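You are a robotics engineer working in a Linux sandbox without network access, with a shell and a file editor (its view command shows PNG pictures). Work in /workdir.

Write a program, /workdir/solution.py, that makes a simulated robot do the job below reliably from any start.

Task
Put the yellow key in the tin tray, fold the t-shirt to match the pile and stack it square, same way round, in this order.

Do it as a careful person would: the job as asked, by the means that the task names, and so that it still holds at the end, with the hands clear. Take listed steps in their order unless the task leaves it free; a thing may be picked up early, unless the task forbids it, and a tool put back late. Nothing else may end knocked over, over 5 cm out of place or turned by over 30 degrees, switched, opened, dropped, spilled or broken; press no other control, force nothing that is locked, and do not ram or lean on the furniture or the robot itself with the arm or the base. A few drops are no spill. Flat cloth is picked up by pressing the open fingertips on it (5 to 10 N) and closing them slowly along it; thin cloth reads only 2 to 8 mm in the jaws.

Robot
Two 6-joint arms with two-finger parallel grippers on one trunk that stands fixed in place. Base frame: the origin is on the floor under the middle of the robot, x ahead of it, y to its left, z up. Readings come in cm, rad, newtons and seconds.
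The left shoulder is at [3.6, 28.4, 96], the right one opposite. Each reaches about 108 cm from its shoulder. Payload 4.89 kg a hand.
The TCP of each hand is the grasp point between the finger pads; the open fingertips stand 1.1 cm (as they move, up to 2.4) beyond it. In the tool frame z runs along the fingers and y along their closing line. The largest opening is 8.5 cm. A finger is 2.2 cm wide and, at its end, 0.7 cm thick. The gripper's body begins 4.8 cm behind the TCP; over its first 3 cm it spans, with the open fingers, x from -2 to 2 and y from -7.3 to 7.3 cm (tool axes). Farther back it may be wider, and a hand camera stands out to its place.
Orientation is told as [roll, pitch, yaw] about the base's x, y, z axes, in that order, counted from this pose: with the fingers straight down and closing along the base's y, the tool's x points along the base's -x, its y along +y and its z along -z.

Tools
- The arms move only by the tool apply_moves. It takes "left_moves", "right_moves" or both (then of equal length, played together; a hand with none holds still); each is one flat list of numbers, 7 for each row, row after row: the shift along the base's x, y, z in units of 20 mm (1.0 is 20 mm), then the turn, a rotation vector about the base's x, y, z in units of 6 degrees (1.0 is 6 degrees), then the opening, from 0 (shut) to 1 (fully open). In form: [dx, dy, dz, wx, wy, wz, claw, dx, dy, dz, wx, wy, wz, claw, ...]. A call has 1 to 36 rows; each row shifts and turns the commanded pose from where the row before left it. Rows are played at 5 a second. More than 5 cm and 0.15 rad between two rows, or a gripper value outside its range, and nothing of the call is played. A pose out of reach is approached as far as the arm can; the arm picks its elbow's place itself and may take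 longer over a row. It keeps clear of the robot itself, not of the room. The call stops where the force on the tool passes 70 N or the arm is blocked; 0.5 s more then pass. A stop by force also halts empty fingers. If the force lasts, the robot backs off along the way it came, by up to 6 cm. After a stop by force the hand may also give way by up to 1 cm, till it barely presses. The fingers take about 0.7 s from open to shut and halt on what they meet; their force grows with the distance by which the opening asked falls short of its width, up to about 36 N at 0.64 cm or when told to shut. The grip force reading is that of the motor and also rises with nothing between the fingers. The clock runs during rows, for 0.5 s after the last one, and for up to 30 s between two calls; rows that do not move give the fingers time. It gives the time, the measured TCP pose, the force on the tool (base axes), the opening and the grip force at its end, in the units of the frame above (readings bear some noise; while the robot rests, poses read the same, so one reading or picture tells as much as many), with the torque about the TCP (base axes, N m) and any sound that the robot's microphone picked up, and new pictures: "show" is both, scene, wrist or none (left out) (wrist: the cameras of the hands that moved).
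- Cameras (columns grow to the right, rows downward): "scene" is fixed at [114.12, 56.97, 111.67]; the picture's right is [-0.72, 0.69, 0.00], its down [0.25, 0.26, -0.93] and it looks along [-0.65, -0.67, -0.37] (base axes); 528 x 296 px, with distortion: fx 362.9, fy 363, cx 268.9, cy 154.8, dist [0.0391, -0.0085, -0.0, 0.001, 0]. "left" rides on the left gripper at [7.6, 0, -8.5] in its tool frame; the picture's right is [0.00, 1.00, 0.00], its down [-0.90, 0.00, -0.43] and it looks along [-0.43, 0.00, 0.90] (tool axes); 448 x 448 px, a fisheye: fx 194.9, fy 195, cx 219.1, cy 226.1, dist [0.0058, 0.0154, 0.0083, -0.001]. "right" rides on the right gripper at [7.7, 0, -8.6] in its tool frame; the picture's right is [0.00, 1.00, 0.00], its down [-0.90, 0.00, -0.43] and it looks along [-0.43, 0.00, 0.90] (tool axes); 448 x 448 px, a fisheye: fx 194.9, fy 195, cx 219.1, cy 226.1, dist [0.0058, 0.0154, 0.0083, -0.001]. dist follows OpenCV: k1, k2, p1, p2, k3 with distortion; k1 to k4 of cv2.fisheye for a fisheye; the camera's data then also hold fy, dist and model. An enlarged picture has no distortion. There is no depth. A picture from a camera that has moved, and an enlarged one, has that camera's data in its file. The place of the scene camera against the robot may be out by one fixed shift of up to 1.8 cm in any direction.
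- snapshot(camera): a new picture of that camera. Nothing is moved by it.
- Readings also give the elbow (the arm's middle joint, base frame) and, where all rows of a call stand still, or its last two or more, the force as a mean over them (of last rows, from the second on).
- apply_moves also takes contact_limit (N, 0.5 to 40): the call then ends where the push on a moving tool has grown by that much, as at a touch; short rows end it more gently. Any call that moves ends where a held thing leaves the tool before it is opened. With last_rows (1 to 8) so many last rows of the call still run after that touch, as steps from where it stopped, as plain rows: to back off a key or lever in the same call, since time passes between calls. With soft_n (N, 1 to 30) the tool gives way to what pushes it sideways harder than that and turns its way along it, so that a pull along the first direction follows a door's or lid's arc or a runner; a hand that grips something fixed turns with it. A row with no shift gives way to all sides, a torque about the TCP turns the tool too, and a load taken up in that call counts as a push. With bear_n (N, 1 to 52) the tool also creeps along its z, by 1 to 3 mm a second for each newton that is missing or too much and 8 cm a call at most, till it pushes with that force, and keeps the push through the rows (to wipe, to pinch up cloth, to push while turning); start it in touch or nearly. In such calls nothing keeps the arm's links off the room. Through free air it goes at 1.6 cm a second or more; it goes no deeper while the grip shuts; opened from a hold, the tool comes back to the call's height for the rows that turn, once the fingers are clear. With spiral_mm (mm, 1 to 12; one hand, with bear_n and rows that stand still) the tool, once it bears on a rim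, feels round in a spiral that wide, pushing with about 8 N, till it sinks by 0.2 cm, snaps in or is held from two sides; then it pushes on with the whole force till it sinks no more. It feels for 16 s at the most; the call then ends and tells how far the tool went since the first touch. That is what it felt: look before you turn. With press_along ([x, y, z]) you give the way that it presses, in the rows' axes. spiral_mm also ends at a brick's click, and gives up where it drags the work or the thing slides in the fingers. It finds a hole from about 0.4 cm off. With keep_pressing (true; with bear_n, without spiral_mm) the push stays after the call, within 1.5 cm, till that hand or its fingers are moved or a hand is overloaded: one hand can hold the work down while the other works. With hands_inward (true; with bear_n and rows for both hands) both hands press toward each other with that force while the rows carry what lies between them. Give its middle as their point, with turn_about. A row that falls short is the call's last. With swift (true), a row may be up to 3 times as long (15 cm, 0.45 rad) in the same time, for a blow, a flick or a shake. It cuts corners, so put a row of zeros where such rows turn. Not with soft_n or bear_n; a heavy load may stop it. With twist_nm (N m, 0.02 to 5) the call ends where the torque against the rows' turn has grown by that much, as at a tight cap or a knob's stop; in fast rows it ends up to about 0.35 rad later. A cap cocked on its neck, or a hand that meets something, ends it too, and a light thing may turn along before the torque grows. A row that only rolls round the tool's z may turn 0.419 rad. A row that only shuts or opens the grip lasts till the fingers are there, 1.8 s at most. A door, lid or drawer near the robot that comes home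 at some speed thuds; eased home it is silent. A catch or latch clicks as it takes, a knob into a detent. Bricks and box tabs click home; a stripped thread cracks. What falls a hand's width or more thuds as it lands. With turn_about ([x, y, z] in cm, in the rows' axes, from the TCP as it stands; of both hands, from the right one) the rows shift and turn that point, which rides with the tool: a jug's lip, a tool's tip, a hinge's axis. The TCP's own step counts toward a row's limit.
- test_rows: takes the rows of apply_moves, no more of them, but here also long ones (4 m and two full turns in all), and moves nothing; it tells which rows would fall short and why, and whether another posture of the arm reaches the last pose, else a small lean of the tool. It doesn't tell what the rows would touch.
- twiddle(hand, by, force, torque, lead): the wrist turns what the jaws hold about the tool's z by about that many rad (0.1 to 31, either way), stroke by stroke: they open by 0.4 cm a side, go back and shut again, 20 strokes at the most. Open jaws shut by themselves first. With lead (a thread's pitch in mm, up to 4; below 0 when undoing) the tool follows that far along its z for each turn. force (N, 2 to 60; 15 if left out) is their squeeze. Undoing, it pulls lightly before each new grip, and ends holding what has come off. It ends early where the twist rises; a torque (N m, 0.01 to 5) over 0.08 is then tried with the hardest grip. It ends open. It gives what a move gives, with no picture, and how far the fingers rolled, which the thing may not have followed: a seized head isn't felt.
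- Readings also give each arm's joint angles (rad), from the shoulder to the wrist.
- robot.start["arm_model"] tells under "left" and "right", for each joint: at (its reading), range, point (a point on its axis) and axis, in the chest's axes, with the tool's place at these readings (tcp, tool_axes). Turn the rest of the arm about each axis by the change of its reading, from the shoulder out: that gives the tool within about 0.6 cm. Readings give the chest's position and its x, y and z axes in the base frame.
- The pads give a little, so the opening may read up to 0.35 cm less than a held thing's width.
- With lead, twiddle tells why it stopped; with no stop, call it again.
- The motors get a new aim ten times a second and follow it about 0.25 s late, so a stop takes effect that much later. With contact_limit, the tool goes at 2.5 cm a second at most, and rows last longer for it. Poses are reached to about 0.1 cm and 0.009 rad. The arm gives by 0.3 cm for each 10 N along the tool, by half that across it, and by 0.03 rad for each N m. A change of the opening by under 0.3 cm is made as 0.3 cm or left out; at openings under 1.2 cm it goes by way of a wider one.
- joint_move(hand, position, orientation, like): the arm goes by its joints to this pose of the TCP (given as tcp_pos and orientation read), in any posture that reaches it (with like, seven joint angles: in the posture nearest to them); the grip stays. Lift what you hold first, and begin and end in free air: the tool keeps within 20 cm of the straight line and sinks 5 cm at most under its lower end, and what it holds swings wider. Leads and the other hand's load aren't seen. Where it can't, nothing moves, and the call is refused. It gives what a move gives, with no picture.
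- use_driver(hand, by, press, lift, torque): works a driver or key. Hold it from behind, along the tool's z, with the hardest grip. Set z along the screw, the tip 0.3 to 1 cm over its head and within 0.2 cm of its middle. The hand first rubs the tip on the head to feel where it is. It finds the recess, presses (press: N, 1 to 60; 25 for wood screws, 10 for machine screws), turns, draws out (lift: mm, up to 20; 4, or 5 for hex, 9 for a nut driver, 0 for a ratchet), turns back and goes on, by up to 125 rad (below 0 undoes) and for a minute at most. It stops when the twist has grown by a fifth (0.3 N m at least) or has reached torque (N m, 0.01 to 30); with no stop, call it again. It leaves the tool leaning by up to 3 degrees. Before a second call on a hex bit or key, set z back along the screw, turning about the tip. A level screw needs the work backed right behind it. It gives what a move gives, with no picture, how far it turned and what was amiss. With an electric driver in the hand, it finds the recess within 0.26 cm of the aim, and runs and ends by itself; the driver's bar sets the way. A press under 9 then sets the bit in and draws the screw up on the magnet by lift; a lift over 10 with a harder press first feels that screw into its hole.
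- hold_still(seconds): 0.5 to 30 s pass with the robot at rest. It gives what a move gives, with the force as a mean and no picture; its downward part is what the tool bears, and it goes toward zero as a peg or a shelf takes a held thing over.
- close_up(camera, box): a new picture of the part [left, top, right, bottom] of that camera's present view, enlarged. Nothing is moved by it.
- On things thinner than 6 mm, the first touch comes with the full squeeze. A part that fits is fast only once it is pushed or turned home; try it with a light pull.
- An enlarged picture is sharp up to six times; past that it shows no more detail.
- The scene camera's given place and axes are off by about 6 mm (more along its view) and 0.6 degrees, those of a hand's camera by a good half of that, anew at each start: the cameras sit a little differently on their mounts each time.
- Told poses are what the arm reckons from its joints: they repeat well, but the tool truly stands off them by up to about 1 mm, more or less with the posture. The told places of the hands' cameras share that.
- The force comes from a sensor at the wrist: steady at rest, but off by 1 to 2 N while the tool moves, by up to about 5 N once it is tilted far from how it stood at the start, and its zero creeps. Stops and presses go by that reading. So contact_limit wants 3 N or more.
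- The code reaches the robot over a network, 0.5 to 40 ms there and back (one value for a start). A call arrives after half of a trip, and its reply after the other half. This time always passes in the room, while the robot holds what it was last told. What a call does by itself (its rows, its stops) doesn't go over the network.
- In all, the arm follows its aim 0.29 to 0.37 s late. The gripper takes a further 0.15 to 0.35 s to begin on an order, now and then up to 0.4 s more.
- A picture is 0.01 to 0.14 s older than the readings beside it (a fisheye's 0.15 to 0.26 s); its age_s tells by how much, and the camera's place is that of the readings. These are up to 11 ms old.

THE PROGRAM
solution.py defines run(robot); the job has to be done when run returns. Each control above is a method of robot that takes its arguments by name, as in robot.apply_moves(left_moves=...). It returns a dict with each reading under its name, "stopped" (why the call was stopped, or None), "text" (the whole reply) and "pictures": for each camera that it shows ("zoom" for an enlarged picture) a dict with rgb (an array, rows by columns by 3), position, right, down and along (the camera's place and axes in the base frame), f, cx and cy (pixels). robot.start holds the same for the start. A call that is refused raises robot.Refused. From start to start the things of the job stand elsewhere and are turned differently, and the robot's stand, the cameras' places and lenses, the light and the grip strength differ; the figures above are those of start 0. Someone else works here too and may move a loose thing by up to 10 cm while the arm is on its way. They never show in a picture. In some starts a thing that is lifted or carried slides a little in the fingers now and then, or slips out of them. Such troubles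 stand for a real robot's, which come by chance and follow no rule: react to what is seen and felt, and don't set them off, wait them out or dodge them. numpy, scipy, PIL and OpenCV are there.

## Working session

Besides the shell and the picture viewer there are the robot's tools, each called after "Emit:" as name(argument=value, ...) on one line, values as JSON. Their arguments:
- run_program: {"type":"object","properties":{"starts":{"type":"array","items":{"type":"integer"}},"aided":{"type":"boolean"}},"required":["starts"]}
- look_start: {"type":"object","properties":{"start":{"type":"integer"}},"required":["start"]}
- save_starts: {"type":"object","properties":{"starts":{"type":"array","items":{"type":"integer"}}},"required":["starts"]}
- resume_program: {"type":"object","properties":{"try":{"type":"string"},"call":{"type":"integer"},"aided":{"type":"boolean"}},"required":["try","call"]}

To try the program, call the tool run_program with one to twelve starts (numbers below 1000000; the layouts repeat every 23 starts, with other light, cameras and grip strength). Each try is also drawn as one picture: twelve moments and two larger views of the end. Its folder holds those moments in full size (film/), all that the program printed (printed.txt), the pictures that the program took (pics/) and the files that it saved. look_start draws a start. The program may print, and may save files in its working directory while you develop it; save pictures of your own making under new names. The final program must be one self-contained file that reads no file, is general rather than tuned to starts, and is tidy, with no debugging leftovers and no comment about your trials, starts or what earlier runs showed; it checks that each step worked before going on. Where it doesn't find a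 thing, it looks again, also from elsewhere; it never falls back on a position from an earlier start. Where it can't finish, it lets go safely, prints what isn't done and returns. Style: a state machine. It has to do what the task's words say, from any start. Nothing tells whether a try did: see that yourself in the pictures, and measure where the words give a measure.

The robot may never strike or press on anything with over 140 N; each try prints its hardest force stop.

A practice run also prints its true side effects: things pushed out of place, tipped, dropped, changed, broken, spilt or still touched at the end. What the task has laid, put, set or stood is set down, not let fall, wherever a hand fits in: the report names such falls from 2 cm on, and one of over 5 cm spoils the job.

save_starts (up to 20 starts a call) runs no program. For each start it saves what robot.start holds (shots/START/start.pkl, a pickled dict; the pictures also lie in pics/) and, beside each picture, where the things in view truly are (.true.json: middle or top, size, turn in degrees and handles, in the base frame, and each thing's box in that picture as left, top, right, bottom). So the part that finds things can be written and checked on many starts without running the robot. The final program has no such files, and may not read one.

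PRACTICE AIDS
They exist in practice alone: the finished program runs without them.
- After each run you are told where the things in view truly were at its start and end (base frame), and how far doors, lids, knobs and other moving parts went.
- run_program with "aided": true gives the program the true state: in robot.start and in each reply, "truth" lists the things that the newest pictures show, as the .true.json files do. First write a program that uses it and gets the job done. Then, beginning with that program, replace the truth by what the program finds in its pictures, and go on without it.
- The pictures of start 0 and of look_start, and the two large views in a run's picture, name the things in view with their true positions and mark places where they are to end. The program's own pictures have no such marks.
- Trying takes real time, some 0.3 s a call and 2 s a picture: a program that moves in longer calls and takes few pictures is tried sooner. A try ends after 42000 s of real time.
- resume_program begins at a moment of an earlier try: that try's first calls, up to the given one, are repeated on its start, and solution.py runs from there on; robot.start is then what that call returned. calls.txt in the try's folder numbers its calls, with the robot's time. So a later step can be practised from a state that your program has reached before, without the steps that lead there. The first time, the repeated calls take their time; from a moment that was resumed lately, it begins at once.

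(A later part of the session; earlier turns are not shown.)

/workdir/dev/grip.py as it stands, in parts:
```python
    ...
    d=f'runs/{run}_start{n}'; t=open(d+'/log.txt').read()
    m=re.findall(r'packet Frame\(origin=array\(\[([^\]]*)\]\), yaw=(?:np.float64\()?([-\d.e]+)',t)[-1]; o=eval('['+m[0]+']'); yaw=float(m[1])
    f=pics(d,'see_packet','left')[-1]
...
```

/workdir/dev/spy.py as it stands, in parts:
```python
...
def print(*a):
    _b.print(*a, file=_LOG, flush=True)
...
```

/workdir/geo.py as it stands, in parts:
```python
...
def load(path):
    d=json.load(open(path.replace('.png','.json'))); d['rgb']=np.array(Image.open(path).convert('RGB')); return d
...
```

```bash
cd /workdir; cat src/c_move.py
```

```text
# ---------------------------------------------------------------- moving

FINGER = 2.35           # from the TCP to the fingertips
FULL_OPENING = 8.5
TILTS = Rot.from_rotvec([(a, b, 0) for a in range(-56, 57, 4) for b in range(-56, 57, 4)], degrees=True)


@dataclass
class Goal:
    """Where a hand's fingertips go. None keeps the attitude or opening; onward is reach to keep in hand."""
    tip: np.ndarray
    attitude: Rot = None
    opening: float = None
    onward: np.ndarray = 0.0


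def fingers(attitude):
    return attitude.apply(-UP)


def tilted(attitude):
    """Attitudes that lean from this one to all sides."""
    return TILTS * attitude


def level(attitude):
    """Attitudes near this one that keep the fingertips' heights as they are, the plainest first."""
    turn, pitch = np.mgrid[-30:31:5, -40:41:2].reshape(2, -1)
    order = np.argsort(2 * turn ** 2 + pitch ** 2)
    return Rot.from_euler('z', turn[order, None], degrees=True) * attitude * Rot.from_euler('y', pitch[order, None], degrees=True)


class Arms:
    """Both arms: their readings, and moves that stay within reach and apart from each other."""

    def __init__(self, robot):
        self.robot = robot
        self.now = dict(robot.start)
        self.opening = {h: min(self.gap(h), FULL_OPENING) for h in HANDS}
        self.base = {h: np.add(self.now['chest position'], self.now['arm_model'][h]['point'][0]) for h in HANDS}
        self.floor = 0.0

    def attitude(self, hand):
        return Rot.from_euler('xyz', self.now[hand + '_orientation'])

    def tip(self, hand):
        return self.now[hand + '_tcp_pos'] + FINGER * fingers(self.attitude(hand))

    def gap(self, hand):
        return self.now[hand + '_finger_gap']

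    def links(self, hand, tip, attitudes):
        """For each attitude: the reach to spare, the camera's height, and balls that cover the arm."""
        side = 1 if hand == 'left' else -1
        base, z = self.base[hand], fingers(attitudes)
        palm, wrist = tip - 10.4 * z, tip - 26.55 * z
        camera = palm + attitudes.apply([-9, 0, 0])
        x, y, _ = (wrist - base).T
        heading = np.arctan2(y, x) + side * np.arcsin(13.4 / np.maximum(np.hypot(x, y), 14))
        ahead = np.c_[np.cos(heading), np.sin(heading), 0 * x]
        across = np.cross(UP, ahead)
        link = np.cross(z, across)
        link /= np.linalg.norm(link, axis=1, keepdims=True)
        knuckle = wrist - 10 * link
        forearm = knuckle + side * 12.7 * across
        out, up = np.sum((knuckle - base) * ahead, 1), knuckle[:, 2] - base[2]
        span = np.hypot(out, up)
        rise = np.arctan2(up, out) + np.arccos(np.clip((span ** 2 + 42.5 ** 2 - 39.2 ** 2) / (85 * span), -1, 1))
        elbow = base + 42.5 * (np.cos(rise)[:, None] * ahead + np.sin(rise)[:, None] * UP)
        parts = [(palm, wrist - 3.2 * z, 4.0, 6), (camera, camera, 1.5, 1), (wrist, knuckle - 3 * link, 4.1, 4),
                 (knuckle, forearm, 4.3, 4), (forearm, forearm + 0.2 * (elbow - forearm), 5.4, 2),
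                 (forearm + 0.35 * (elbow - forearm), elbow, 7.8, 6)]
        centres = np.concatenate([np.linspace(a, b, n, axis=1) for a, b, _, n in parts], axis=1)
        radii = np.concatenate([[radius] * n for _, _, radius, n in parts])
        return np.minimum(81.7 - span, span - 16.5), camera[:, 2], centres, radii

    def spare(self, hand, tip, attitude):
        return self.links(hand, tip, Rot.concatenate([attitude]))[0][0]

    def lean(self, goals, margin=1.5, choices=tilted):
        """Tilt the hands as little as it takes to reach their goals and to keep apart."""
        options = {}
        for hand, goal in goals.items():
            attitudes = choices(goal.attitude)
            reach, camera, centres, radii = self.links(hand, goal.tip + goal.onward, attitudes)
            cost = (np.degrees((attitudes * goal.attitude.inv()).magnitude()) ** 2 + 1e4 * np.maximum(0, 0.7 - reach)
                    + 3e3 * np.maximum(0, self.floor + 3 - camera))
            keep = np.argsort(cost)[np.r_[:30, 30:330:6]]
            options[hand] = attitudes[keep], cost[keep], centres[keep]
        best = dict.fromkeys(goals, 0)
        if len(goals) == 2:
            (_, cost_l, balls_l), (_, cost_r, balls_r) = options['left'], options['right']
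            apart = cdist(np.vstack(balls_l), np.vstack(balls_r)).reshape(len(cost_l), len(radii), len(cost_r), -1)
            apart = ((apart - radii).min(3) - radii[:, None]).min(1)
            cost = cost_l[:, None] + cost_r + 3e3 * np.maximum(0, margin - apart)
            best = dict(zip(HANDS, np.unravel_index(cost.argmin(), cost.shape)))
        return {h: replace(goal, attitude=options[h][0][int(best[h])]) for h, goal in goals.items()}

    def reaching(self, hand, tip, yaw):
        """The attitudes that reach a point with both fingertips at one height, the plainest first."""
        attitudes = level(rot(yaw))
        return [attitudes[int(k)] for k in np.flatnonzero(self.links(hand, tip, attitudes)[0] > 0.6)]

    def rows(self, stops, step):
        """The rows that lead through stops, each a goal for one or both hands."""
        state = {h: Goal(self.tip(h), self.attitude(h), self.opening[h]) for h in stops[0]}
        rows = {h: [] for h in state}
        for stop in stops:
            legs = {}
            for hand, goal in stop.items():
                old = state[hand]
                new = state[hand] = Goal(goal.tip, old.attitude if goal.attitude is None else goal.attitude,
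                                         old.opening if goal.opening is None else goal.opening)
                shift = new.tip - old.tip - FINGER * (fingers(new.attitude) - fingers(old.attitude))
                legs[hand] = shift, (new.attitude * old.attitude.inv()).as_rotvec(degrees=True), old.opening, new.opening
            count = int(np.ceil(max(max(np.linalg.norm(shift) / step, np.linalg.norm(turn) / 8.3, 1)
                                    for shift, turn, _, _ in legs.values())))
            for hand, (shift, turn, first, last) in legs.items():
                rows[hand] += [[*shift / count / 2, *turn / count / 6, opening / FULL_OPENING]
                               for opening in np.linspace(first, last, count + 1)[1:]]
        return {h: np.array(rows[h]) for h in rows}

    def move(self, *stops, step=4.8, **options):
        """Go through stops in rows of up to step cm. Before a picture the arms get time to settle."""
        rows = self.rows(stops + stops[-1:] * 3 * ('show' in options), step)
        for first in range(0, max(map(len, rows.values())), 36):
            batch = {h: rows[h][first:first + 36] for h in rows}
            reply = self.robot.apply_moves(**{h + '_moves': batch[h].ravel().tolist() for h in batch}, **options)
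            self.now.update(reply)
            self.opening.update({h: batch[h][-1, 6] * FULL_OPENING for h in batch})
            if reply['stopped']:
                break
        if 'contact_limit' not in options and any(np.linalg.norm(self.tip(h) - stops[-1][h].tip) > 3 for h in rows):
            raise Trouble('a hand did not get where it was sent')
        return reply

    def travel(self, *stops, **options):
        """Move with the hands tilted as needed, the farther apart if the robot finds the way too tight."""
        for margin in (1.5, 3.5, 6.0):
            leaning = [self.lean(stop, margin) for stop in stops]
            rows = self.rows(leaning, 12)
            if len(rows) == 1 or 'other arm' not in self.robot.test_rows(
                    **{h + '_moves': rows[h][:36].ravel().tolist() for h in rows})['text']:
                break
        return self.move(*leaning, **options)

    def shift(self, hands, offset, opening=None):
        """A stop at which hands stand shifted from where they are now."""
        return {h: Goal(self.tip(h) + offset, None, opening) for h in hands}

    def touch(self, hand, depth=3.0):
        """Lower a hand until it touches something; the height of its lower fingertip."""
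        if not self.move(self.shift([hand], -depth * UP), step=0.5, contact_limit=3.5)['stopped']:
            raise Trouble('the fingers found nothing to touch')
        across, jaws = np.abs(self.attitude(hand).as_matrix()[2, :2])
        return self.tip(hand)[2] - 1.1 * across - (self.gap(hand) / 2 + 0.7) * jaws
```

```bash
cd /workdir; cat src/d_job.py
```

```text
# ---------------------------------------------------------------- the job

KEY_HEAD = -1.9         # from the middle of the key to the middle of its head
KEY_OPENING = 3.8
TRAY = np.array([5.5, 4.25])        # half its length and width
HALF_WIDTH = 10.5       # of a folded shirt
PILE_HEIGHT = 4.1
TOLERANCE = 2.5         # of the stacked shirt's edges
PINCH = 3.6             # opening from which flat cloth is pinched
SCOOP = 5.0             # opening from which a folded edge is taken
SCOOP_STEP = 0.7        # how much higher the finger on the cloth stands than the one beside it
SCOOP_DRAW = 1.5        # how far that finger draws the top layer toward the edge
CAUGHT = 1.9            # how far the cloth then reaches into the fingers
HEM_SHORT = 0.9
HEM_LEFT = 0.3          # the hem is laid this far to the left, so that it ends up hidden
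SKEW = {'left': 35, 'right': 0}     # turn of each hand against the packet's edge, which keeps the arms apart
HANG = 25.0             # height from which the packet's lower flap trails on the pile
TRAIL = -11.0           # how far past the pile's middle the hands trail it
RELEASE = 3.4
ATTEMPTS = 6            # for each step
SLEEVE_SPOTS = [(37.3, 26), (38, 24.8), (35.5, 25), (38.5, 23.5), (33.5, 23.8), (37, 22.3)]
HAND_CORNERS = np.array([(a * x, b * y, z) for a in (-1, 0, 1) for b in (-1, 1)
                         for x, y, z in ((1.1, 2.5, 0), (1.1, 2.7, 2), (1.1, 2.9, 3.7), (1.4, 4.4, 5), (2, 4.9, 7))])


def hold(yaw, swing, skew, bend):
    """Attitude of a hand on a cloth's side edge.

    The cloth leaves the edge downward, or swung to the left; the fingers point into it, skewed
    ahead, and bent out of its plane.
    """
    return rot(yaw) * rot(roll=swing) * rot(pitch=skew) * rot(roll=bend)


class Job:
    """A state machine: each state does one step, checks it and returns the next state."""

    def __init__(self, robot):
        self.arms = Arms(robot)
        self.undone = ['put the key in the tray', 'fold the t-shirt', 'stack it square on the pile']
        self.misses = 0
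        self.table = self.edge = None
        self.touched = np.inf
        self.key = self.tray = self.shirt = self.strip = self.packet = self.pile = None
        self.key_turn = self.right_edge = self.apart = self.spots = None

    # ---- shared moves

    def look(self, **places):
        """Hold hand cameras over places and take their pictures; after a miss, from elsewhere."""
        turn = 2.4 * self.misses
        aside = (self.misses > 0) * np.array([-5 * np.cos(turn), 7 * np.sin(turn), 0])
        goals = {h: Goal(place + aside + [9.5, 0, -9.4], rot(pitch=10), FULL_OPENING) for h, place in places.items()}
        return self.arms.travel(goals, show='wrist')['pictures']

    def around(self, picture, point, height, reach):
        frame = Frame(np.array([point[0], point[1], self.table + height]))
        return View(picture, frame, (-reach, reach), (-reach, reach))

    def park(self, hand):
        self.arms.move({hand: Goal(np.array([56, 48 if hand == 'left' else -32, self.table + 24]), rot())})

    def pinch(self, hands, inward):
        """Press the open fingertips on the cloth and shut them along it; the inner finger stays put."""
        arms = self.arms
        if max(arms.touch(h, 4) for h in hands) > self.table + 1.1:
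            raise Trouble('something is in the way of the fingers')
        slide = inward * PINCH / 2
        stops = [arms.shift(hands, -0.24 * UP)]
        stops += [arms.shift(hands, (0.07 * t - 0.24) * UP + (t - 0.2) * slide, PINCH * (1 - t)) for t in (0.25, 0.5, 0.75, 1)]
        stops += [arms.shift(hands, -0.17 * UP + slide)] * 3
        arms.move(*stops)
        self.check_grip(hands)

    def scoop(self, edges, yaws):
        """Take a folded right edge at these points: one finger pins the cloth, the other sweeps the edge up to it."""
        arms = self.arms

        def tilt(gap):
            return np.degrees(np.arcsin(SCOOP_STEP / (max(gap, 0.8) + 0.7)))

        goals = arms.lean({h: Goal(edges[h] + rot(yaws[h]).apply([0, 2.5, 0]), rot(yaws[h], roll=tilt(SCOOP))) for h in HANDS},
                          choices=level)
        jaws = {h: goals[h].attitude.apply([0, 1, 0]) for h in HANDS}
        spots = {h: edges[h] + (SCOOP / 2 - 0.8) * jaws[h] for h in HANDS}
        for hand in HANDS:
            arms.move({hand: Goal(spots[hand] + 9 * UP, goals[hand].attitude, SCOOP)})
        arms.move({h: Goal(spots[h] + 2 * UP) for h in HANDS}, step=4)
        for hand in HANDS:
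            arms.touch(hand, 4)
        pins = {h: arms.tip(h) + SCOOP / 2 * jaws[h] - 0.25 * UP for h in HANDS}

        def sweep(hand, gap, opening):
            roll = Rot.from_rotvec(np.cross(jaws[hand], UP) * (tilt(gap) - tilt(SCOOP)), degrees=True)
            longer = 0.0235 * ((SCOOP - 1.2) ** 2 - (gap - 1.2) ** 2)
            drawn = SCOOP_DRAW * (1 - gap / SCOOP) * (jaws[hand] - jaws[hand][2] * UP)
            tip = pins[hand] - drawn - max(gap, 0.6) / 2 * roll.apply(jaws[hand]) + longer * UP
            return Goal(tip, roll * goals[hand].attitude, opening)

        gaps = np.r_[SCOOP, np.linspace(SCOOP, 0, 7), 0, 0]
        arms.move(*[{h: sweep(h, gap, opening) for h in HANDS} for gap, opening in zip(gaps, gaps[1:])])
        self.check_grip(HANDS, 0.25)

    def check_grip(self, hands, thickness=0.1):
        if any(self.arms.gap(h) < thickness for h in hands):
            raise Trouble('the cloth is not in the fingers')

    def brush_off(self, hands, outward, rise=0.0, opening=2.2):
        """Let go of an edge and stroke it flat on the way out."""
        arms = self.arms
        arms.move(*[arms.shift(hands, rise * UP + d * outward, opening) for d in (0.15, 0.4, 0.8, 4.5)], step=2.5)
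        arms.move(arms.shift(hands, 7 * UP - [2, 0, 0]))

    def let_go(self):
        """Set down whatever the hands hold, and lift them clear."""
        arms = self.arms
        holding = [h for h in HANDS if arms.opening[h] < 2 and arms.gap(h) > arms.opening[h] + 0.1]
        if holding:
            ahead = max(0, self.edge + 5 - min(arms.tip(h)[0] for h in holding))
            if ahead:
                arms.move(arms.shift(holding, [ahead, 0, 0]))
            depth = min(arms.tip(h)[2] for h in holding) - self.table - 1.5
            if depth > 0.5:
                arms.move(arms.shift(holding, -depth * UP), step=1, contact_limit=4)
            arms.move(arms.shift(holding, 0 * UP, 3.4))
        low = [h for h in HANDS if arms.tip(h)[2] < arms.floor + 12]
        if low:
            arms.move(arms.shift(low, 12 * UP - [2, 0, 0]))

    # ---- the key

    def survey(self):
        z = self.arms.base['left'][2]
        pictures = self.look(left=np.array([68, 32, z + 22]), right=np.array([66, -16, z + 16]))
        self.table = self.arms.floor = table_height(pictures)
        self.edge = table_edge(pictures['left'], self.table)
        self.shirt = find_shirt(pictures['left'], self.table) or self.shirt
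        self.pile = find_pile(pictures['right'], self.table + PILE_HEIGHT - 0.8) or self.pile
        self.key = find_key(self.around(pictures['right'], (68, -8), 1.2, 30)) or self.key
        self.tray = find_tray(self.around(pictures['right'], (68, -16), 1.8, 30)) or self.tray
        for name in ('shirt', 'pile', 'key', 'tray'):
            if getattr(self, name) is None:
                raise Trouble(f'the {name} is not in view')
        return self.take_key

    def finger_room(self, key):
        """The room between the tray's wall and the open fingers around the head of a key."""
        def past_rim(points):
            uv = np.abs(self.tray.local(points.reshape(-1, 3))[:, :2]) - TRAY
            return np.linalg.norm(np.maximum(uv, 0), axis=1) + np.minimum(uv.max(1), 0)

        pads = past_rim(key.at(KEY_HEAD + np.array([[-1.1], [0], [1.1]]), np.array([-1, 1]) * (KEY_OPENING / 2 + 0.8)))
        return pads.min() if past_rim(self.key.at(KEY_HEAD, 0))[0] > 0 else -pads.max() - 0.6

    def free_key(self):
        """Press the shut fingers on the key's head and draw it away from the tray's wall."""
        arms, key = self.arms, self.key
        u, v = max(((2.2 * np.cos(a), 2.2 * np.sin(a)) for a in np.radians(range(0, 360, 30))),
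                   key=lambda way: self.finger_room(key.moved(*way)))
        arms.move(*[{'right': Goal(key.at(KEY_HEAD, 0, w), None, 0)} for w in (4, 3, 2)], step=2)
        arms.touch('right')
        arms.move(arms.shift(['right'], -0.1 * UP), arms.shift(['right'], key.along(u, v, -0.1)), step=0.6)
        arms.move(arms.shift(['right'], 5 * UP))
        return self.check_key

    def take_key(self):
        arms = self.arms
        for _ in range(4):
            yaw = (self.key.yaw + 90) % 180 - 90
            above = self.key.at(KEY_HEAD, 0, 6)
            picture = arms.move({'right': Goal(above, rot(yaw), KEY_OPENING)}, show='wrist')['pictures']['right']
            key = find_key(self.around(picture, above, 1.2, 17), self.key.yaw + np.arange(-60, 61, 12))
            if key is None:
                raise Trouble('the key is not where it was')
            self.key = key
            if np.linalg.norm(key.at(KEY_HEAD, 0, 6) - above) < 2:
                break
        head = self.key.at(KEY_HEAD, 0)
        if self.finger_room(self.key) < 0:
            return self.free_key
        yaw += (self.key.yaw - yaw + 90) % 180 - 90
        arms.move({'right': Goal(head + 3 * UP, rot(yaw))}, {'right': Goal(head + 1.8 * UP)}, step=3)
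        ground = arms.touch('right', 5) + 0.25
        if ground > self.table + 1.5:
            arms.move(arms.shift(['right'], 3 * UP))
            return self.free_key
        arms.move(arms.shift(['right'], 0.6 * UP), arms.shift(['right'], 0.6 * UP, 1.3))
        arms.move(arms.shift(['right'], 4.3 * UP))
        if not 1.5 < arms.gap('right') < 2.6:
            raise Trouble('the key is not in the fingers')
        self.touched = self.table = arms.floor = min(ground, self.touched)
        self.key_turn = self.key.yaw - yaw
        return self.put_key

    def carry_key(self, *goals, **options):
        reply = self.arms.move(*[{'right': goal} for goal in goals], **options)
        if self.arms.gap('right') < 1.5:
            raise Trouble('the key has slipped out of the fingers')
        return reply

    def put_key(self):
        arms = self.arms
        for _ in range(4):
            yaw = np.degrees(arms.attitude('right').as_euler('xyz')[2])
            yaw = min((self.tray.yaw + k for k in (-180, 0, 180) if abs(self.tray.yaw + k) < 115), key=lambda a: abs(a - yaw))
            above = Frame(np.array([*self.tray.origin[:2], self.table]), yaw).at(5.5, 0, 4.8)
            picture = self.carry_key(Goal(above, rot(yaw)), show='wrist')['pictures']['right']
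            tray = find_tray(self.around(picture, self.tray.origin, 1.8, 19))
            if tray is None:
                raise Trouble('the tray is not where it was')
            old, self.tray = self.tray, tray
            if np.linalg.norm((tray.origin - old.origin)[:2]) < 2:
                break
        yaw += (self.tray.yaw - yaw + 90) % 180 - 90
        spot = Frame(self.tray.origin, yaw + self.key_turn).at(KEY_HEAD, 0)
        self.carry_key(Goal(spot + 3 * UP, rot(yaw)), Goal(spot + 0.6 * UP), step=3)
        arms.touch('right')
        arms.move(arms.shift(['right'], 0 * UP, 3.4), arms.shift(['right'], 6 * UP))
        self.key = self.tray
        return self.check_key

    def check_key(self):
        """Look for the key and the tray at a slant, at which the tin does not glare."""
        middle = (self.tray.origin + self.key.origin) / 2
        picture = self.look(right=middle + [-13, 0, 25])['right']
        key, tray = find_key(self.around(picture, middle, 1.3, 27)), find_tray(self.around(picture, middle, 1.8, 27))
        self.key, self.tray = key or self.key, tray or self.tray
        if key is None or tray is None:
            raise Trouble('the key and the tray are not both in view')
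        if np.any(np.abs(tray.local(key.at(np.array([-3.5, 3.5]), 0))[:, :2]) > TRAY + 0.1):
            return self.take_key
        self.undone = self.undone[-2:]
        return self.see_shirt

    # ---- the sides

    def shirt_view(self, part):
        """Look at the shirt from above and place it anew by that part of its outline."""
        x, y, _ = self.shirt.at(17, 0)
        picture = self.look(left=np.array([min(x, 82), y, self.table + 40]))['left']
        view = View(picture, self.shirt.moved(w=self.table + 0.5 - self.shirt.origin[2]), (-12, 62), (-38, 38))
        shirt, share = fit_outline([view], OUTLINE[part], self.shirt)
        print('share', round(share, 2))  # DEV
        if share < 0.5:
            self.shirt = find_shirt(picture, self.table) or self.shirt
            raise Trouble('the shirt is not where it was')
        self.shirt = shirt.moved(w=self.table - shirt.origin[2])
        return view

    def edges(self, view, us):
        """The right and left edge of the cloth at these places along the shirt, from its middle line."""
        return [self.shirt.local(view.frame.at(us, v))[:, 1] for v in view.sides(view.cloth_at(25, 0), us)]

    def see_shirt(self):
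        self.park('right')
        self.shirt_view(OUTLINE[:, 0] >= 0)
        return self.fold_right

    def sleeve_grip(self, side):
        """A spot on a sleeve, and an attitude in which the left hand gets there clear of the pile."""
        for u, v in np.roll(SLEEVE_SPOTS, -self.misses, axis=0):
            spot = self.shirt.at(u, side * v)
            for attitude in self.arms.reaching('left', spot, self.shirt.yaw):
                corners = spot + attitude.apply(HAND_CORNERS)
                beside = np.any(np.abs(self.pile.local(corners)[:, :2]) > [12.6, 11.6], axis=1)
                if np.all(beside | (corners[:, 2] > self.table + PILE_HEIGHT)):
                    return spot, attitude
        raise Trouble('a sleeve is out of reach')

    def fold_side(self, side, crease):
        """Turn one side in by its sleeve, so that the crease lies that far from the shirt's middle."""
        arms, shirt = self.arms, self.shirt
        inward = shirt.along(0, -side)
        spot, attitude = self.sleeve_grip(side)
        print('spot', shirt.local(spot).round(1), attitude.as_euler('xyz', degrees=True).round())  # DEV
        arms.move({'left': Goal(spot + 8 * UP, attitude, PINCH)}, {'left': Goal(spot + 1.8 * UP)})
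        self.pinch(['left'], inward)
        start = arms.tip('left')
        turn = attitude.as_euler('xyz', degrees=True)[2] - shirt.yaw
        way = 2 * (side * shirt.local(spot)[1] - PINCH / 2 - crease - 0.7)
        end = start + way * inward
        end[2] = self.table + (1.7 if side < 0 else 2.1)
        stops = []
        for angle in np.linspace(0, np.pi, 9)[1:]:
            part = (1 - np.cos(angle)) / 2
            tip = start + (end - start) * part + shirt.along(1.5 * part ** 3, 0, 0.27 * way * np.sin(angle))
            stops.append({'left': Goal(tip, rot(shirt.yaw + turn * (1 - part), 0, side * 42 * part), onward=4.5 * part * inward)})
        arms.travel(*stops, step=4)
        self.check_grip(['left'])
        self.brush_off(['left'], inward, 0.4)

    def fold_right(self):
        self.fold_side(-1, HALF_WIDTH)
        return self.see_half

    def see_half(self):
        right, _ = self.edges(self.shirt_view(OUTLINE[:, 1] > -7), np.array([3.0, 12, 22, 32, 38, 42]))
        print('right edge', right.round(1))  # DEV
        self.right_edge = -np.median(right)
        return self.fold_right if right[4] < -24 else self.fold_left

    def fold_left(self):
        self.fold_side(1, np.clip(2 * HALF_WIDTH - self.right_edge, HALF_WIDTH - 0.7, HALF_WIDTH + 0.7))
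        return self.see_strip

    def see_strip(self):
        view = self.shirt_view(np.abs(OUTLINE[:, 1]) < 7)
        right, left = self.edges(view, np.array([3.0, 12, 22, 32, 38, 42]))
        print('edges', right.round(1), left.round(1))  # DEV
        if left[4] > 24:
            return self.fold_left
        strip = view.cloth_at(25, 0)
        us = np.linspace(4, 42, 20)
        right, left = view.sides(strip, us)
        slope, offset = np.polyfit(us, (right + left) / 2, 1)
        self.apart = min(np.mean((left - right)[:2]) / 2, 11.3) - 2.2
        vs = offset + self.apart * np.array([1, -1])
        hem = view.ends(strip, vs)[0]
        self.strip = view.frame.moved(hem.mean(), offset, -0.5, np.degrees(np.arctan(slope)))
        self.spots = {h: view.frame.at(u + 1.3, v, -0.5) for h, u, v in zip(HANDS, hem, vs)}
        return self.fold_hem

    # ---- the hem

    def plan_drag(self):
        """Where the crease will lie once the strip is dragged within both arms' reach, clear of the left shoulder."""
        hem, tail = self.strip.at(2, 0), self.strip.at(38, 0)
        goal = np.array([max(31, self.edge - 18.5), 0, self.table])
        goal[1] = min(36.5, tail[1], hem[1] + (goal[0] - hem[0]) * np.tan(np.radians(self.strip.yaw)))
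        goal[0] = max(goal[0], goal[1] - 1)
        for point in np.linspace(hem, goal, 12):
            tail = point + 36 * (tail - point) / np.linalg.norm(tail - point)
        return Frame(goal, np.degrees(np.arctan2(tail[1] - goal[1], tail[0] - goal[0]))).moved(21)

    def on_hem(self, frame, u, w, pitch, onward=0.0):
        return {h: Goal(frame.at(u, side * self.apart, w), rot(frame.yaw, pitch) * rot(-90 * side), onward=frame.along(onward, 0))
                for h, side in zip(HANDS, (1, -1))}

    def hem_arc(self, crease, angles):
        for angle in angles:
            radius = 20.2 - 2.2 * np.sin(np.radians(angle))
            u, w = radius * np.cos(np.radians(angle)), 2.2 + (radius - 2.2) * np.sin(np.radians(angle))
            yield self.on_hem(crease, u, w, np.interp(angle, [0, 160], [-25, 20]), np.interp(angle, [0, 90], [4.5, 0]))

    def fold_hem(self):
        arms, strip, spots = self.arms, self.strip, self.spots
        crease = self.plan_drag()
        attitudes = {h: arms.reaching(h, spots[h], strip.yaw + turn)[:1] for h, turn in zip(HANDS, (-90, 90))}
        if not all(attitudes.values()):
            raise Trouble('the hem is out of reach')
        arms.move(*[{h: Goal(spots[h] + strip.along(0, side * v, w), attitudes[h][0], PINCH) for h, side in zip(HANDS, (1, -1))}
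                    for v, w in ((4, 11), (0, 6), (0, 1.5))])
        self.pinch(HANDS, strip.along(1, 0))
        lifted = {h: Goal(spots[h] + strip.along(1, 0, 3), attitudes[h][0]) for h in HANDS}
        pictures = arms.travel(lifted, self.on_hem(crease, -21, 6, 20), *self.hem_arc(crease, (135, 110, 85)), step=4, show='wrist')['pictures']
        self.check_grip(HANDS)
        views = [View(pictures[h], crease.moved(w=0.4), (8, 40), (-20, 20)) for h in HANDS]
        pieces = [view.cloth_at(15, 0) for view in views]
        far = np.median([view.ends(piece, np.linspace(-7, 7, 9))[1] for view, piece in zip(views, pieces)])
        us = np.linspace(11, far - 4, 8)
        middle = (views[0].sides(pieces[0], us)[1] + views[1].sides(pieces[1], us)[0]) / 2
        collar, share = fit_outline(views, OUTLINE[(np.abs(OUTLINE[:, 1]) < 9.5) & (OUTLINE[:, 0] > 40)], crease.moved(far - 48.8, middle.mean()))
        neck = crease.local(collar.at(NECK, 0))[0] if share > 0.7 else far - 0.4
        turn = np.clip(np.degrees(np.arctan(np.polyfit(us, middle, 1)[0])), -6, 6)
        print('far', round(far, 1), 'middle', middle[[0, -1]].round(1), 'neck', round(neck, 1), 'share', round(share, 2))  # DEV
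        crease = crease.moved(neck, middle[-1], turn=turn).moved(-HEM_SHORT - 22.7)
        arms.travel(*self.hem_arc(crease.moved(0, HEM_LEFT), (60, 40, 20, 0)), step=4)
        self.brush_off(HANDS, crease.along(1, 0))
        self.packet = crease.moved(11.6)
        return self.see_packet

    # ---- the pile

    def see_packet(self):
        self.pile.origin[2] = self.table + PILE_HEIGHT - 0.8
        pictures = self.look(left=self.packet.at(-2, 0, 30), right=self.pile.at(-4, 0, 30))
        for _ in range(2):
            view = View(pictures['right'], self.pile, (-22, 22), (-22, 22))
            self.pile, _, _ = rectangle(view, view.cloth_at(0, 0))
            view = View(pictures['left'], self.packet.moved(w=0.8), (-22, 22), (-22, 22))
            self.packet, length, width = rectangle(view, view.cloth_at(0, 0))
            self.packet.origin[2] = self.table
        print('packet', self.packet, np.round([length, width], 1), 'pile', self.pile)  # DEV
        if length > 30 or width > 28:
            raise Trouble('the shirt is not folded to the size of the pile')
        us = np.array([2.0, 19.6]) - length / 2
        vs = view.sides(view.cloth_at(0, 0), np.maximum(us, 2.5 - length / 2))[0]
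        self.spots = {h: view.frame.at(u, v, -0.8) for h, u, v in zip(HANDS, us, vs)}
        self.undone = self.undone[-1:]
        return self.stack

    def trail_end(self, pile, u):
        """How far to the right the left hand can carry its corner over the pile."""
        for v in np.arange(TRAIL, -3, 0.25):
            goal = self.arms.lean({'left': Goal(pile.at(u, v, HANG), hold(pile.yaw, 0, SKEW['left'], 0))})['left']
            if self.arms.spare('left', goal.tip, goal.attitude) > 0.2:
                return v
        raise Trouble('the pile is out of reach')

    def stack(self):
        """Hang the packet by its right edge, trail its lower side over the pile and lay the rest back on it."""
        arms, packet, pile = self.arms, self.packet, self.pile.moved(0.3, w=0.8)
        self.scoop(self.spots, {h: packet.yaw - SKEW[h] for h in HANDS})
        held = {h: packet.local(arms.tip(h)) for h in HANDS}
        edge = np.mean([held[h][1] for h in HANDS])
        if self.trail_end(pile, held['left'][0]) > TRAIL + 2:
            pile = pile.moved(-1)
        short = self.trail_end(pile, held['left'][0]) - TRAIL
        limit = {'left': TRAIL + short, 'right': TRAIL + max(0, short - 2.5)}
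        height = HANG + min(short, 2.5)
        end = (self.right_edge + HALF_WIDTH) / 2 - CAUGHT
        print('held', np.round(list(held.values()), 1).tolist(), 'R', round(self.right_edge, 1), 'start', limit['left'], 'height', height, 'end', round(end, 1))  # DEV

        def both(frame, v, w, swing=0, bend=0, onward=0.0):
            return {h: Goal(frame.at(held[h][0], max(v, limit[h]) if frame is pile else v, w),
                            hold(frame.yaw, swing, SKEW[h], bend), onward=frame.along(0, onward)) for h in HANDS}

        lift = ((0.8, 4, 75, -52), (3.6, 11, 45, -30), (6.8, 19, 20, -12), (8, height + 4, 0, 0))
        arms.travel(*[both(packet, edge + v, *rest) for v, *rest in lift], step=3)
        self.check_grip(HANDS)
        arms.travel(*[both(pile, v, height) for v in np.r_[limit['left'] + np.array([28, 20, 13, 6]), TRAIL, TRAIL]], step=3)
        lay = ((19, 20, 0, 0, 0), (15.5, 14.5, -12, 2, 0), (9.5, 9, -30, 10, 1), (3.8, 4.7, -60, 33, 3), (0, 1.6, -90, 55, 5))
        arms.travel(*[both(pile, end - v, *rest) for v, *rest in lay], step=2.5)
        self.brush_off(HANDS, pile.along(0, 1.2), 0.1, RELEASE)
        self.park('left')
        return self.see_stack

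    def see_stack(self):
        """The print must show in the middle of the pile, and no cloth may lie far past the pile's edges."""
        picture = self.look(right=self.pile.at(-4, 0, 30))['right']
        view = View(picture, self.pile.moved(w=2.8), (-22, 22), (-22, 22))
        cloth = view.cloth_at(0, 0)
        motif = morph(cloth, cv2.MORPH_ERODE, 3) & view.pale
        if motif.sum() * view.cell ** 2 < 5:
            raise Trouble('the shirt does not lie front up')
        offset = view.uv(motif)[:, 1].mean()
        outline = np.percentile(view.uv(cloth), [0.5, 99.5], axis=0)
        print('offset', round(offset, 1), 'outline', outline.T.round(1).tolist())  # DEV
        if abs(offset) > TOLERANCE or np.any(np.abs(outline) > np.add([12, HALF_WIDTH], TOLERANCE)):
            raise Trouble('the shirt does not lie square on the pile')
        self.undone = []
        return None


def run(robot):
    job = Job(robot)
    after_miss = {job.take_key: job.check_key, job.free_key: job.check_key, job.put_key: job.check_key,
                  job.fold_right: job.see_half, job.fold_left: job.see_strip, job.fold_hem: job.see_strip,
                  job.stack: job.see_packet}
    visits = Counter()
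    state, failed = job.survey, None
    while state and job.misses < ATTEMPTS and visits[state] < 2 * ATTEMPTS:
        visits[state] += 1
        print('STATE', state.__name__, job.arms.now['time'])  # DEV
        try:
            following = state()
            if state == failed:
                job.misses = 0
        except (Trouble, robot.Refused, ValueError, IndexError) as trouble:
            print(f'{state.__name__}: {trouble}')
            print('TROUBLE', repr(trouble))  # DEV
            job.misses += 1
            failed, following = state, after_miss.get(state, state)
            with suppress(Trouble, robot.Refused):
                job.let_go()
        state = following
    if job.undone:
        print('Not done:', ', '.join(job.undone))
```

```bash
cd /workdir; cat dev/spy.py; cat dev/variants.py; cat dev/setvar.py; cat dev/last.py; cat dev/brief.py; ls runs | tail -5; ls runs/$(ls runs | tail -1)
```

```text
import time as _time, traceback as _tb, builtins as _b
_LOG = None
def print(*a):
    _b.print(*a, file=_LOG, flush=True)
class Spy:
    """Development only: logs every call and takes scene pictures while cloth is held."""
    def __init__(s, robot):
        s.r = robot; s.start = robot.start; s.Refused = robot.Refused; s.n = 0
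    def __getattr__(s, k): return getattr(s.r, k)
    def apply_moves(s, **kw):
        t = _time.time(); hands = [h for h in HANDS if h + '_moves' in kw]
        held = any(kw[h + '_moves'][-1] == 0 for h in hands)
        if held and SHOTS: kw['show'] = 'both'
        rep = s.r.apply_moves(**kw); s.n += 1
        print(f"  #{s.n} t={rep['time']:.1f} real={_time.time()-t:.0f} " + ' | '.join(f"{h[0]} {np.round(rep[h+'_tcp_pos'],1).tolist()} o={np.round(np.degrees(rep[h+'_orientation'])).astype(int).tolist()} f={rep[h+'_wrist_force']} gap={rep[h+'_finger_gap']} gf={rep[h+'_finger_force']}" for h in hands), ('STOP ' + str(rep['stopped'])[:90]) if rep['stopped'] else '', 'SHORT ' + ' '.join(l for l in rep['text'].split('\n') if 'short' in l)[:260] if 'short' in rep['text'] else '', 'PIC' if rep.get('pictures') else '')
        return rep
    def snapshot(s, **kw):
        s.n += 1
        print(f'  #{s.n} snapshot PIC')
        return s.r.snapshot(**kw)
SHOTS = True
TOFILE = True
_run = run
def run(robot):
    global _LOG
    if TOFILE: _LOG = open('log.txt', 'w')
    P = VARIANTS.get(round(robot.start['left_tcp_pos'][0], 2), {}); globals().update(P)
    print(P)
    try: _run(Spy(robot))
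    except Exception:
        print(_tb.format_exc()); _b.print('CRASH')
_K = {0: 52.24, 1: 58.86, 2: 58.89, 3: 64.94, 4: 52.18, 5: 51.52, 6: 71.66, 7: 62.47, 8: 54.27, 9: 56.26, 10: 52.04, 11: 58.61, 12: 55.62, 13: 59.6, 14: 54.5, 15: 52.9, 16: 70.47, 17: 59.05, 18: 69.14, 19: 63.41, 20: 51.1, 21: 57.36, 22: 54.62}
VARIANTS = {_K[s]: v for ss, v in [] for s in ss}
import sys
s=open('/workdir/dev/variants.py').read()
open('/workdir/dev/variants.py','w').write(s[:s.index('VARIANTS')]+"VARIANTS = {_K[s]: v for ss, v in "+sys.argv[1]+" for s in ss}\n")
import sys, glob, os, re, numpy as np, cv2
sys.path.insert(0,'/workdir')
from geo import *; from layouts import *
def pl(n): return {0:(91.4,-22.3,-2),14:(93.5,-16.5,17)}.get(n%23,pile(n%23))
run=sys.argv[1]; ims=[]
for d in sorted(glob.glob(f'runs/{run}_start*'),key=lambda d:int(d.split('start')[1])):
    n=int(d.split('start')[1]); f=sorted(glob.glob(d+'/pics/*_right.png'))[-1]; p=pl(n)
    if 'STATE stack' not in open(d+'/log.txt').read(): continue
    im=np.ascontiguousarray(ortho_frame(load(f),78.6,p[:2],p[2],-18,18,-18,18,0.115))
    cv2.putText(im,str(n),(25,30),0,0.6,(0,0,0),2); ims.append(im)
while len(ims)%4: ims.append(ims[0]*0)
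Image.fromarray(np.vstack([np.hstack(ims[i:i+4]) for i in range(0,len(ims),4)])).save('view/a.png')
import sys; sys.path.insert(0,'/workdir/dev')
from stage import *
for d in dirs(sys.argv[1]):
    t=open(d+'/log.txt').read()
    r=[re.findall(r'f=\[[^,]*,[^,]*, ([^\]]*)\] gap=([\d.]+)',l) for k,s,l in index(d) if s=='stack'][-4:]
    g='L %s>%s R %s>%s'%(r[0][0][1],r[1][0][1],r[0][1][1],r[1][1][1]) if len(r)>3 and len(r[0])>1 else ''
    print(d[d.index('start')+5:],g,' '.join(re.findall(r'\nheld.*?( R .*)',t)+re.findall(r'\n(offset.*|\w+: .*|Not done.*|Traceback)',t))[:400].replace(', ',','),'SHORT' if 'SHORT' in t else '')
027_start22
027_start3
027_start4
027_start5
027_start8
calls.txt
film
film.png
log.txt
pics
printed.txt
solution.py
```

```bash
cd /workdir; ls shots/0 shots/0/pics; python3 -c "
import json,glob
f=sorted(glob.glob('shots/0/pics/*.true.json'))
for x in f[:3]:
    print(x); print(json.dumps(json.load(open(x)))[:3500])
"
```

```text
shots/0:
pics
start.pkl

shots/0/pics:
000_left.json
000_left.png
000_left.true.json
000_right.json
000_right.png
000_right.true.json
000_scene.json
000_scene.png
000_scene.true.json
shots/0/pics/000_left.true.json
{"time_s": 0.0, "things": [{"name": "yellow key", "centre": [67.5, -15.9, 74.9], "size": [2.0, 7.8, 1.7], "yaw": 66.0, "tilt": 3, "foot_top_z": [73.9, 75.9], "box": [85, 227, 94, 251]}, {"name": "key tray", "top": [65.0, -27.0, 74.4], "size": [10.4, 7.9], "yaw": -90.0}, {"name": "red t-shirt", "centre": [88.1, 22.0, 74.2], "corners": [[102.8, -4.4, 74.3], [98.8, 50.3, 74.3], [60.9, 38.3, 74.3], [63.5, 2.0, 74.2]], "top_z": 74.8, "own_corners": [[63.5, 2.0, 74.2], [60.9, 38.3, 74.3], [98.8, 50.3, 74.3], [102.8, -4.4, 74.3]], "lies_open": 1.0, "neck": [110.4, 23.7, 74.2], "box": [142, 213, 290, 333]}, {"name":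 "tin tray", "centre": [65.0, -27.0, 75.1], "size": [11.0, 8.5, 2.2], "yaw": -90.0, "tilt": 0, "foot_top_z": [74.0, 76.2], "box": [43, 216, 77, 246]}]}
shots/0/pics/000_right.true.json
{"time_s": 0.0, "things": [{"name": "yellow key", "centre": [67.5, -15.9, 74.9], "size": [2.0, 7.8, 1.7], "yaw": 66.0, "tilt": 3, "foot_top_z": [73.9, 75.9], "box": [238, 233, 257, 260]}, {"name": "key tray", "top": [65.0, -27.0, 74.4], "size": [10.4, 7.9], "yaw": -90.0}, {"name": "red t-shirt", "centre": [88.1, 22.0, 74.2], "corners": [[102.8, -4.4, 74.3], [98.8, 50.3, 74.3], [60.9, 38.3, 74.3], [63.5, 2.0, 74.2]], "top_z": 74.8, "own_corners": [[63.5, 2.0, 74.2], [60.9, 38.3, 74.3], [98.8, 50.3, 74.3], [102.8, -4.4, 74.3]], "lies_open": 1.0, "neck": [110.4, 23.7, 74.2], "box": [267, 220, 406, 337]}, {"name": "tin tray", "centre": [65.0, -27.0, 75.1], "size": [11.0, 8.5, 2.2], "yaw": -90.0, "tilt": 0, "foot_top_z": [74.0, 76.2], "box": [175, 220, 224, 256]}]}
shots/0/pics/000_scene.true.json
{"time_s": 0.0, "things": [{"name": "yellow key", "centre": [67.5, -15.9, 74.9], "size": [2.0, 7.8, 1.7], "yaw": 66.0, "tilt": 3, "foot_top_z": [73.9, 75.9], "box": [189, 166, 219, 176]}, {"name": "key tray", "top": [65.0, -27.0, 74.4], "size": [10.4, 7.9], "yaw": -90.0}, {"name": "red t-shirt", "centre": [88.1, 22.0, 74.2], "corners": [[102.8, -4.4, 74.3], [98.8, 50.3, 74.3], [60.9, 38.3, 74.3], [63.5, 2.0, 74.2]], "top_z": 74.8, "own_corners": [[63.5, 2.0, 74.2], [60.9, 38.3, 74.3], [98.8, 50.3, 74.3], [102.8, -4.4, 74.3]], "lies_open": 1.0, "neck": [110.4, 23.7, 74.2], "box": [53, 190, 425, 312]}, {"name": "tin tray", "centre": [65.0, -27.0, 75.1], "size": [11.0, 8.5, 2.2], "yaw": -90.0, "tilt": 0, "foot_top_z": [74.0, 76.2], "box": [166, 144, 212, 167]}]}
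```

```bash
cd /workdir; for d in runs/027_start*; do echo $d $(grep -E '^(right edge|edges|packet|held|offset)' $d/log.txt | sed -E 's/Frame\(origin=array\(//g; s/np.float64//g' | cut -c1-200 | sed -E 's/([0-9]\.[0-9])[0-9]+/\1/g'); done; python3 dev/last.py 027
```

```text
runs/027_start10 right edge [-9.2 -9.3 -9.4 -9.5 -9.8 -9.9] edges [-10. -9.9 -9.9 -9.6 -9.8 -10. ] [10.8 10.9 11.1 11.4 11.6 11.8] packet [68.9, 26.9, 74.1]), yaw=(0.2)) [25.2 22.6] pile [ 84.9, -21.4, 77.4]), yaw=(0.9)) held [[-9.1, -9.5, 0.4], [7.0, -8.7, 0.8]] R 9.4 start -11.0 height 25.0 end 8.1 offset 0.2 outline [[-10.4, 12.0], [-10.4, 11.0]]
runs/027_start11 right edge [ -9.3 -9.5 -9.5 -9.5 -9.8 -10. ] edges [-10.4 -10.7 -10.8 -11.1 -11.5 -11.9] [9.2 9.3 9. 9. 9. 9.1] packet [67.2, 28.1, 74.1]), yaw=(0.0)) [23.2 21. ] pile [ 84.7, -18.1, 77.4]), yaw=(-20.2)) held [[-8.1, -9.0, 0.5], [8.0, -8.3, 0.5]] R 9.5 start -11.0 height 25.0 end 8.1 offset -0.4 outline [[-11.6, 10.6], [-10.6, 11.2]]
runs/027_start12 right edge [ -9.1 -9.5 -9.7 -9.7 -10.1 -10.5] edges [ -9.4 -9.8 -9.7 -9.5 -9.9 -10.1] [11.2 11.4 11.5 11.5 11.9 11.9] packet [67.3, 35.0, 74.1]), yaw=(-0.5)) [24. 22.] pile [ 86.0, -17.3, 77.4]), yaw=(9.2)) held [[-8.5, -9.4, 0.5], [7.5, -8.7, 0.8]] R 9.7 start -11.0 height 25.0 end 8.2 offset -0.5 outline [[-11.8, 11.0], [-11.0, 10.8]]
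runs/027_start13 right edge [ -9.7 -9.5 -9.5 -9.7 -10.1 -10.3] edges [-10. -10.1 -10.1 -9.9 -10.2 -10.4] [10.6 10.5 10.9 11.1 11.2 11.4] packet [76.4, 23.6, 74.1 ]), yaw=(1.5)) [24. 21.8] pile [ 92.2, -30.3, 77.4 ]), yaw=(-8.4)) held [[-8.5, -9.4, 0.6], [7.4, -8.5, 0.7]] R 9.7 start -9.7 height 26.2 end 8.2 offset 1.2 outline [[-11.6, 10.4], [-10.6, 11.4]]
runs/027_start15 right edge [ -9.3 -9.4 -9.5 -9.6 -9.9 -10.1] edges [-10.1 -10.1 -9.9 -9.7 -10. -10.2] [ 9.7 9.9 9.9 10.3 10.6 10.8] packet [66.0, 24.6, 74.1]), yaw=(1.9)) [23.4 21. ] pile [ 84.7, -21.5, 77.4]), yaw=(-16.3)) held [[-8.3, -8.8, 0.5], [7.7, -8.2, 0.6]] R 9.6 start -11.0 height 25.0 end 8.1 offset -0.6 outline [[-11.4, 11.0], [-10.6, 10.8]]
runs/027_start16 right edge [-10.2 -10.2 -10.1 -10.2 -10.5 -10.7] edges [ -9.9 -9.8 -9.8 -9.8 -10.1 -10.2] [10.7 10.6 10.8 11. 11.1 11.2] packet [64.9, 20.8, 74.1]), yaw=(2.2)) [25.2 21.8] pile [ 79.9, -27.8, 77.4]), yaw=(13.6)) held [[-9.1, -9.3, 0.5], [7.0, -8.5, 0.6]] R 10.2 start -11.0 height 25.0 end 8.5 offset -1.1 outline [[-10.6, 11.6], [-10.8, 10.2]]
runs/027_start17 right edge [ -9.9 -9.7 -9.7 -9.9 -10.3 -10.6] edges [-10.5 -10.5 -10.7 -10.8 -11.1 -11.4] [ 8.9 9.1 9.7 9.8 10.1 10.2] packet [64.9, 18.6, 74.2 ]), yaw=(-0.5)) [24.6 21.4] pile [ 93.3, -27.3, 77.5 ]), yaw=(5.6)) held [[-8.9, -8.5, 0.4], [7.1, -8.5, 0.6]] R 9.9 start -7.2 height 27.5 end 8.3 offset -0.7 outline [[-12.0, 10.8], [-11.8, 10.6]]
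runs/027_start22 right edge [-10.4 -10.4 -10.4 -10.5 -10.9 -11.1] edges [-11.1 -11. -10.8 -10.7 -10.9 -10.9] [ 9.7 9.8 10. 10.3 10.7 10.7] packet [65.2, 22.3 , 74.1]), yaw=(3.3)) [25.2 21.8] pile [ 81.7, -27.8, 77.4]), yaw=(13.0)) held [[-9.1, -9.3, 0.6], [6.9, -8.5, 0.6]] R 10.5 start -11.0 height 25.0 end 8.6 offset -0.0 outline [[-11.2, 11.4], [-10.8, 11.2]]
runs/027_start3 right edge [-11.2 -11.3 -11.2 -11. -11.5 -11.7] edges [-11. -11.1 -11.1 -10.9 -11.2 -11.5] [9.6 9.5 9.3 9.5 9.6 9.7] packet [69.5 , 39.2, 74.1]), yaw=(2.6)) [24.8 22. ] pile [82.7, -6.7 , 77.4]), yaw=(-11.1)) held [[-8.9, -9.6, 0.5], [6.3, -8.8, 0.7]] R 11.3 start -11.0 height 25.0 end 9.0 offset -1.1 outline [[-12.4, 11.0], [-9.8, 10.2]]
runs/027_start4 right edge [ -9.9 -9.8 -9.9 -10. -10.3 -10.5] edges [-10.4 -10.3 -10.2 -10.1 -10.4 -10.6] [10. 10.1 10.2 10.5 10.8 11. ] packet [64.7, 19.3, 74.2]), yaw=(2.9)) [24.4 21.6] pile [ 86.2, -23.4, 77.5]), yaw=(-17.7)) held [[-8.8, -8.7, 0.4], [7.4, -8.5, 0.6]] R 10.0 start -11.0 height 25.0 end 8.3 offset -0.4 outline [[-11.2, 11.2], [-10.4, 11.2]]
runs/027_start5 right edge [ -9.7 -9.7 -9.9 -10.1 -10.6 -10.8] edges [-12.8 -12.4 -11.8 -11.6 -11.5 -11.6] [6.8 7.3 8.2 8.8 9.4 9.6] packet [72.7, 37.0, 74.2 ]), yaw=(8.5)) [24.1 21. ] pile [90.7, -9.8, 77.5 ]), yaw=(-13.3)) held [[-8.4, -8.8, 0.6], [6.6, -8.1, 0.9]] R 10.0 start -11.0 height 25.0 end 8.3 offset 1.2 outline [[-11.6, 11.6], [-9.2, 11.2]]
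runs/027_start8 right edge [ -9.6 -9.5 -9.5 -9.7 -10.1 -10.3] edges [-6. -6.8 -7.7 -8.4 -9.4 -9.7] [14.1 13.3 12.6 12.1 11.9 11.8] packet [70.7, 35.1, 74.0 ]), yaw=(2.3)) [23.6 21.8] pile [89.1, -9.6, 77.3 ]), yaw=(-15.9)) held [[-8.3, -8.8, 0.7], [7.5, -8.7, 0.9]] R 9.6 start -11.0 height 25.0 end 8.2 offset 0.5 outline [[-11.4, 10.8], [-9.4, 11.2]]
```

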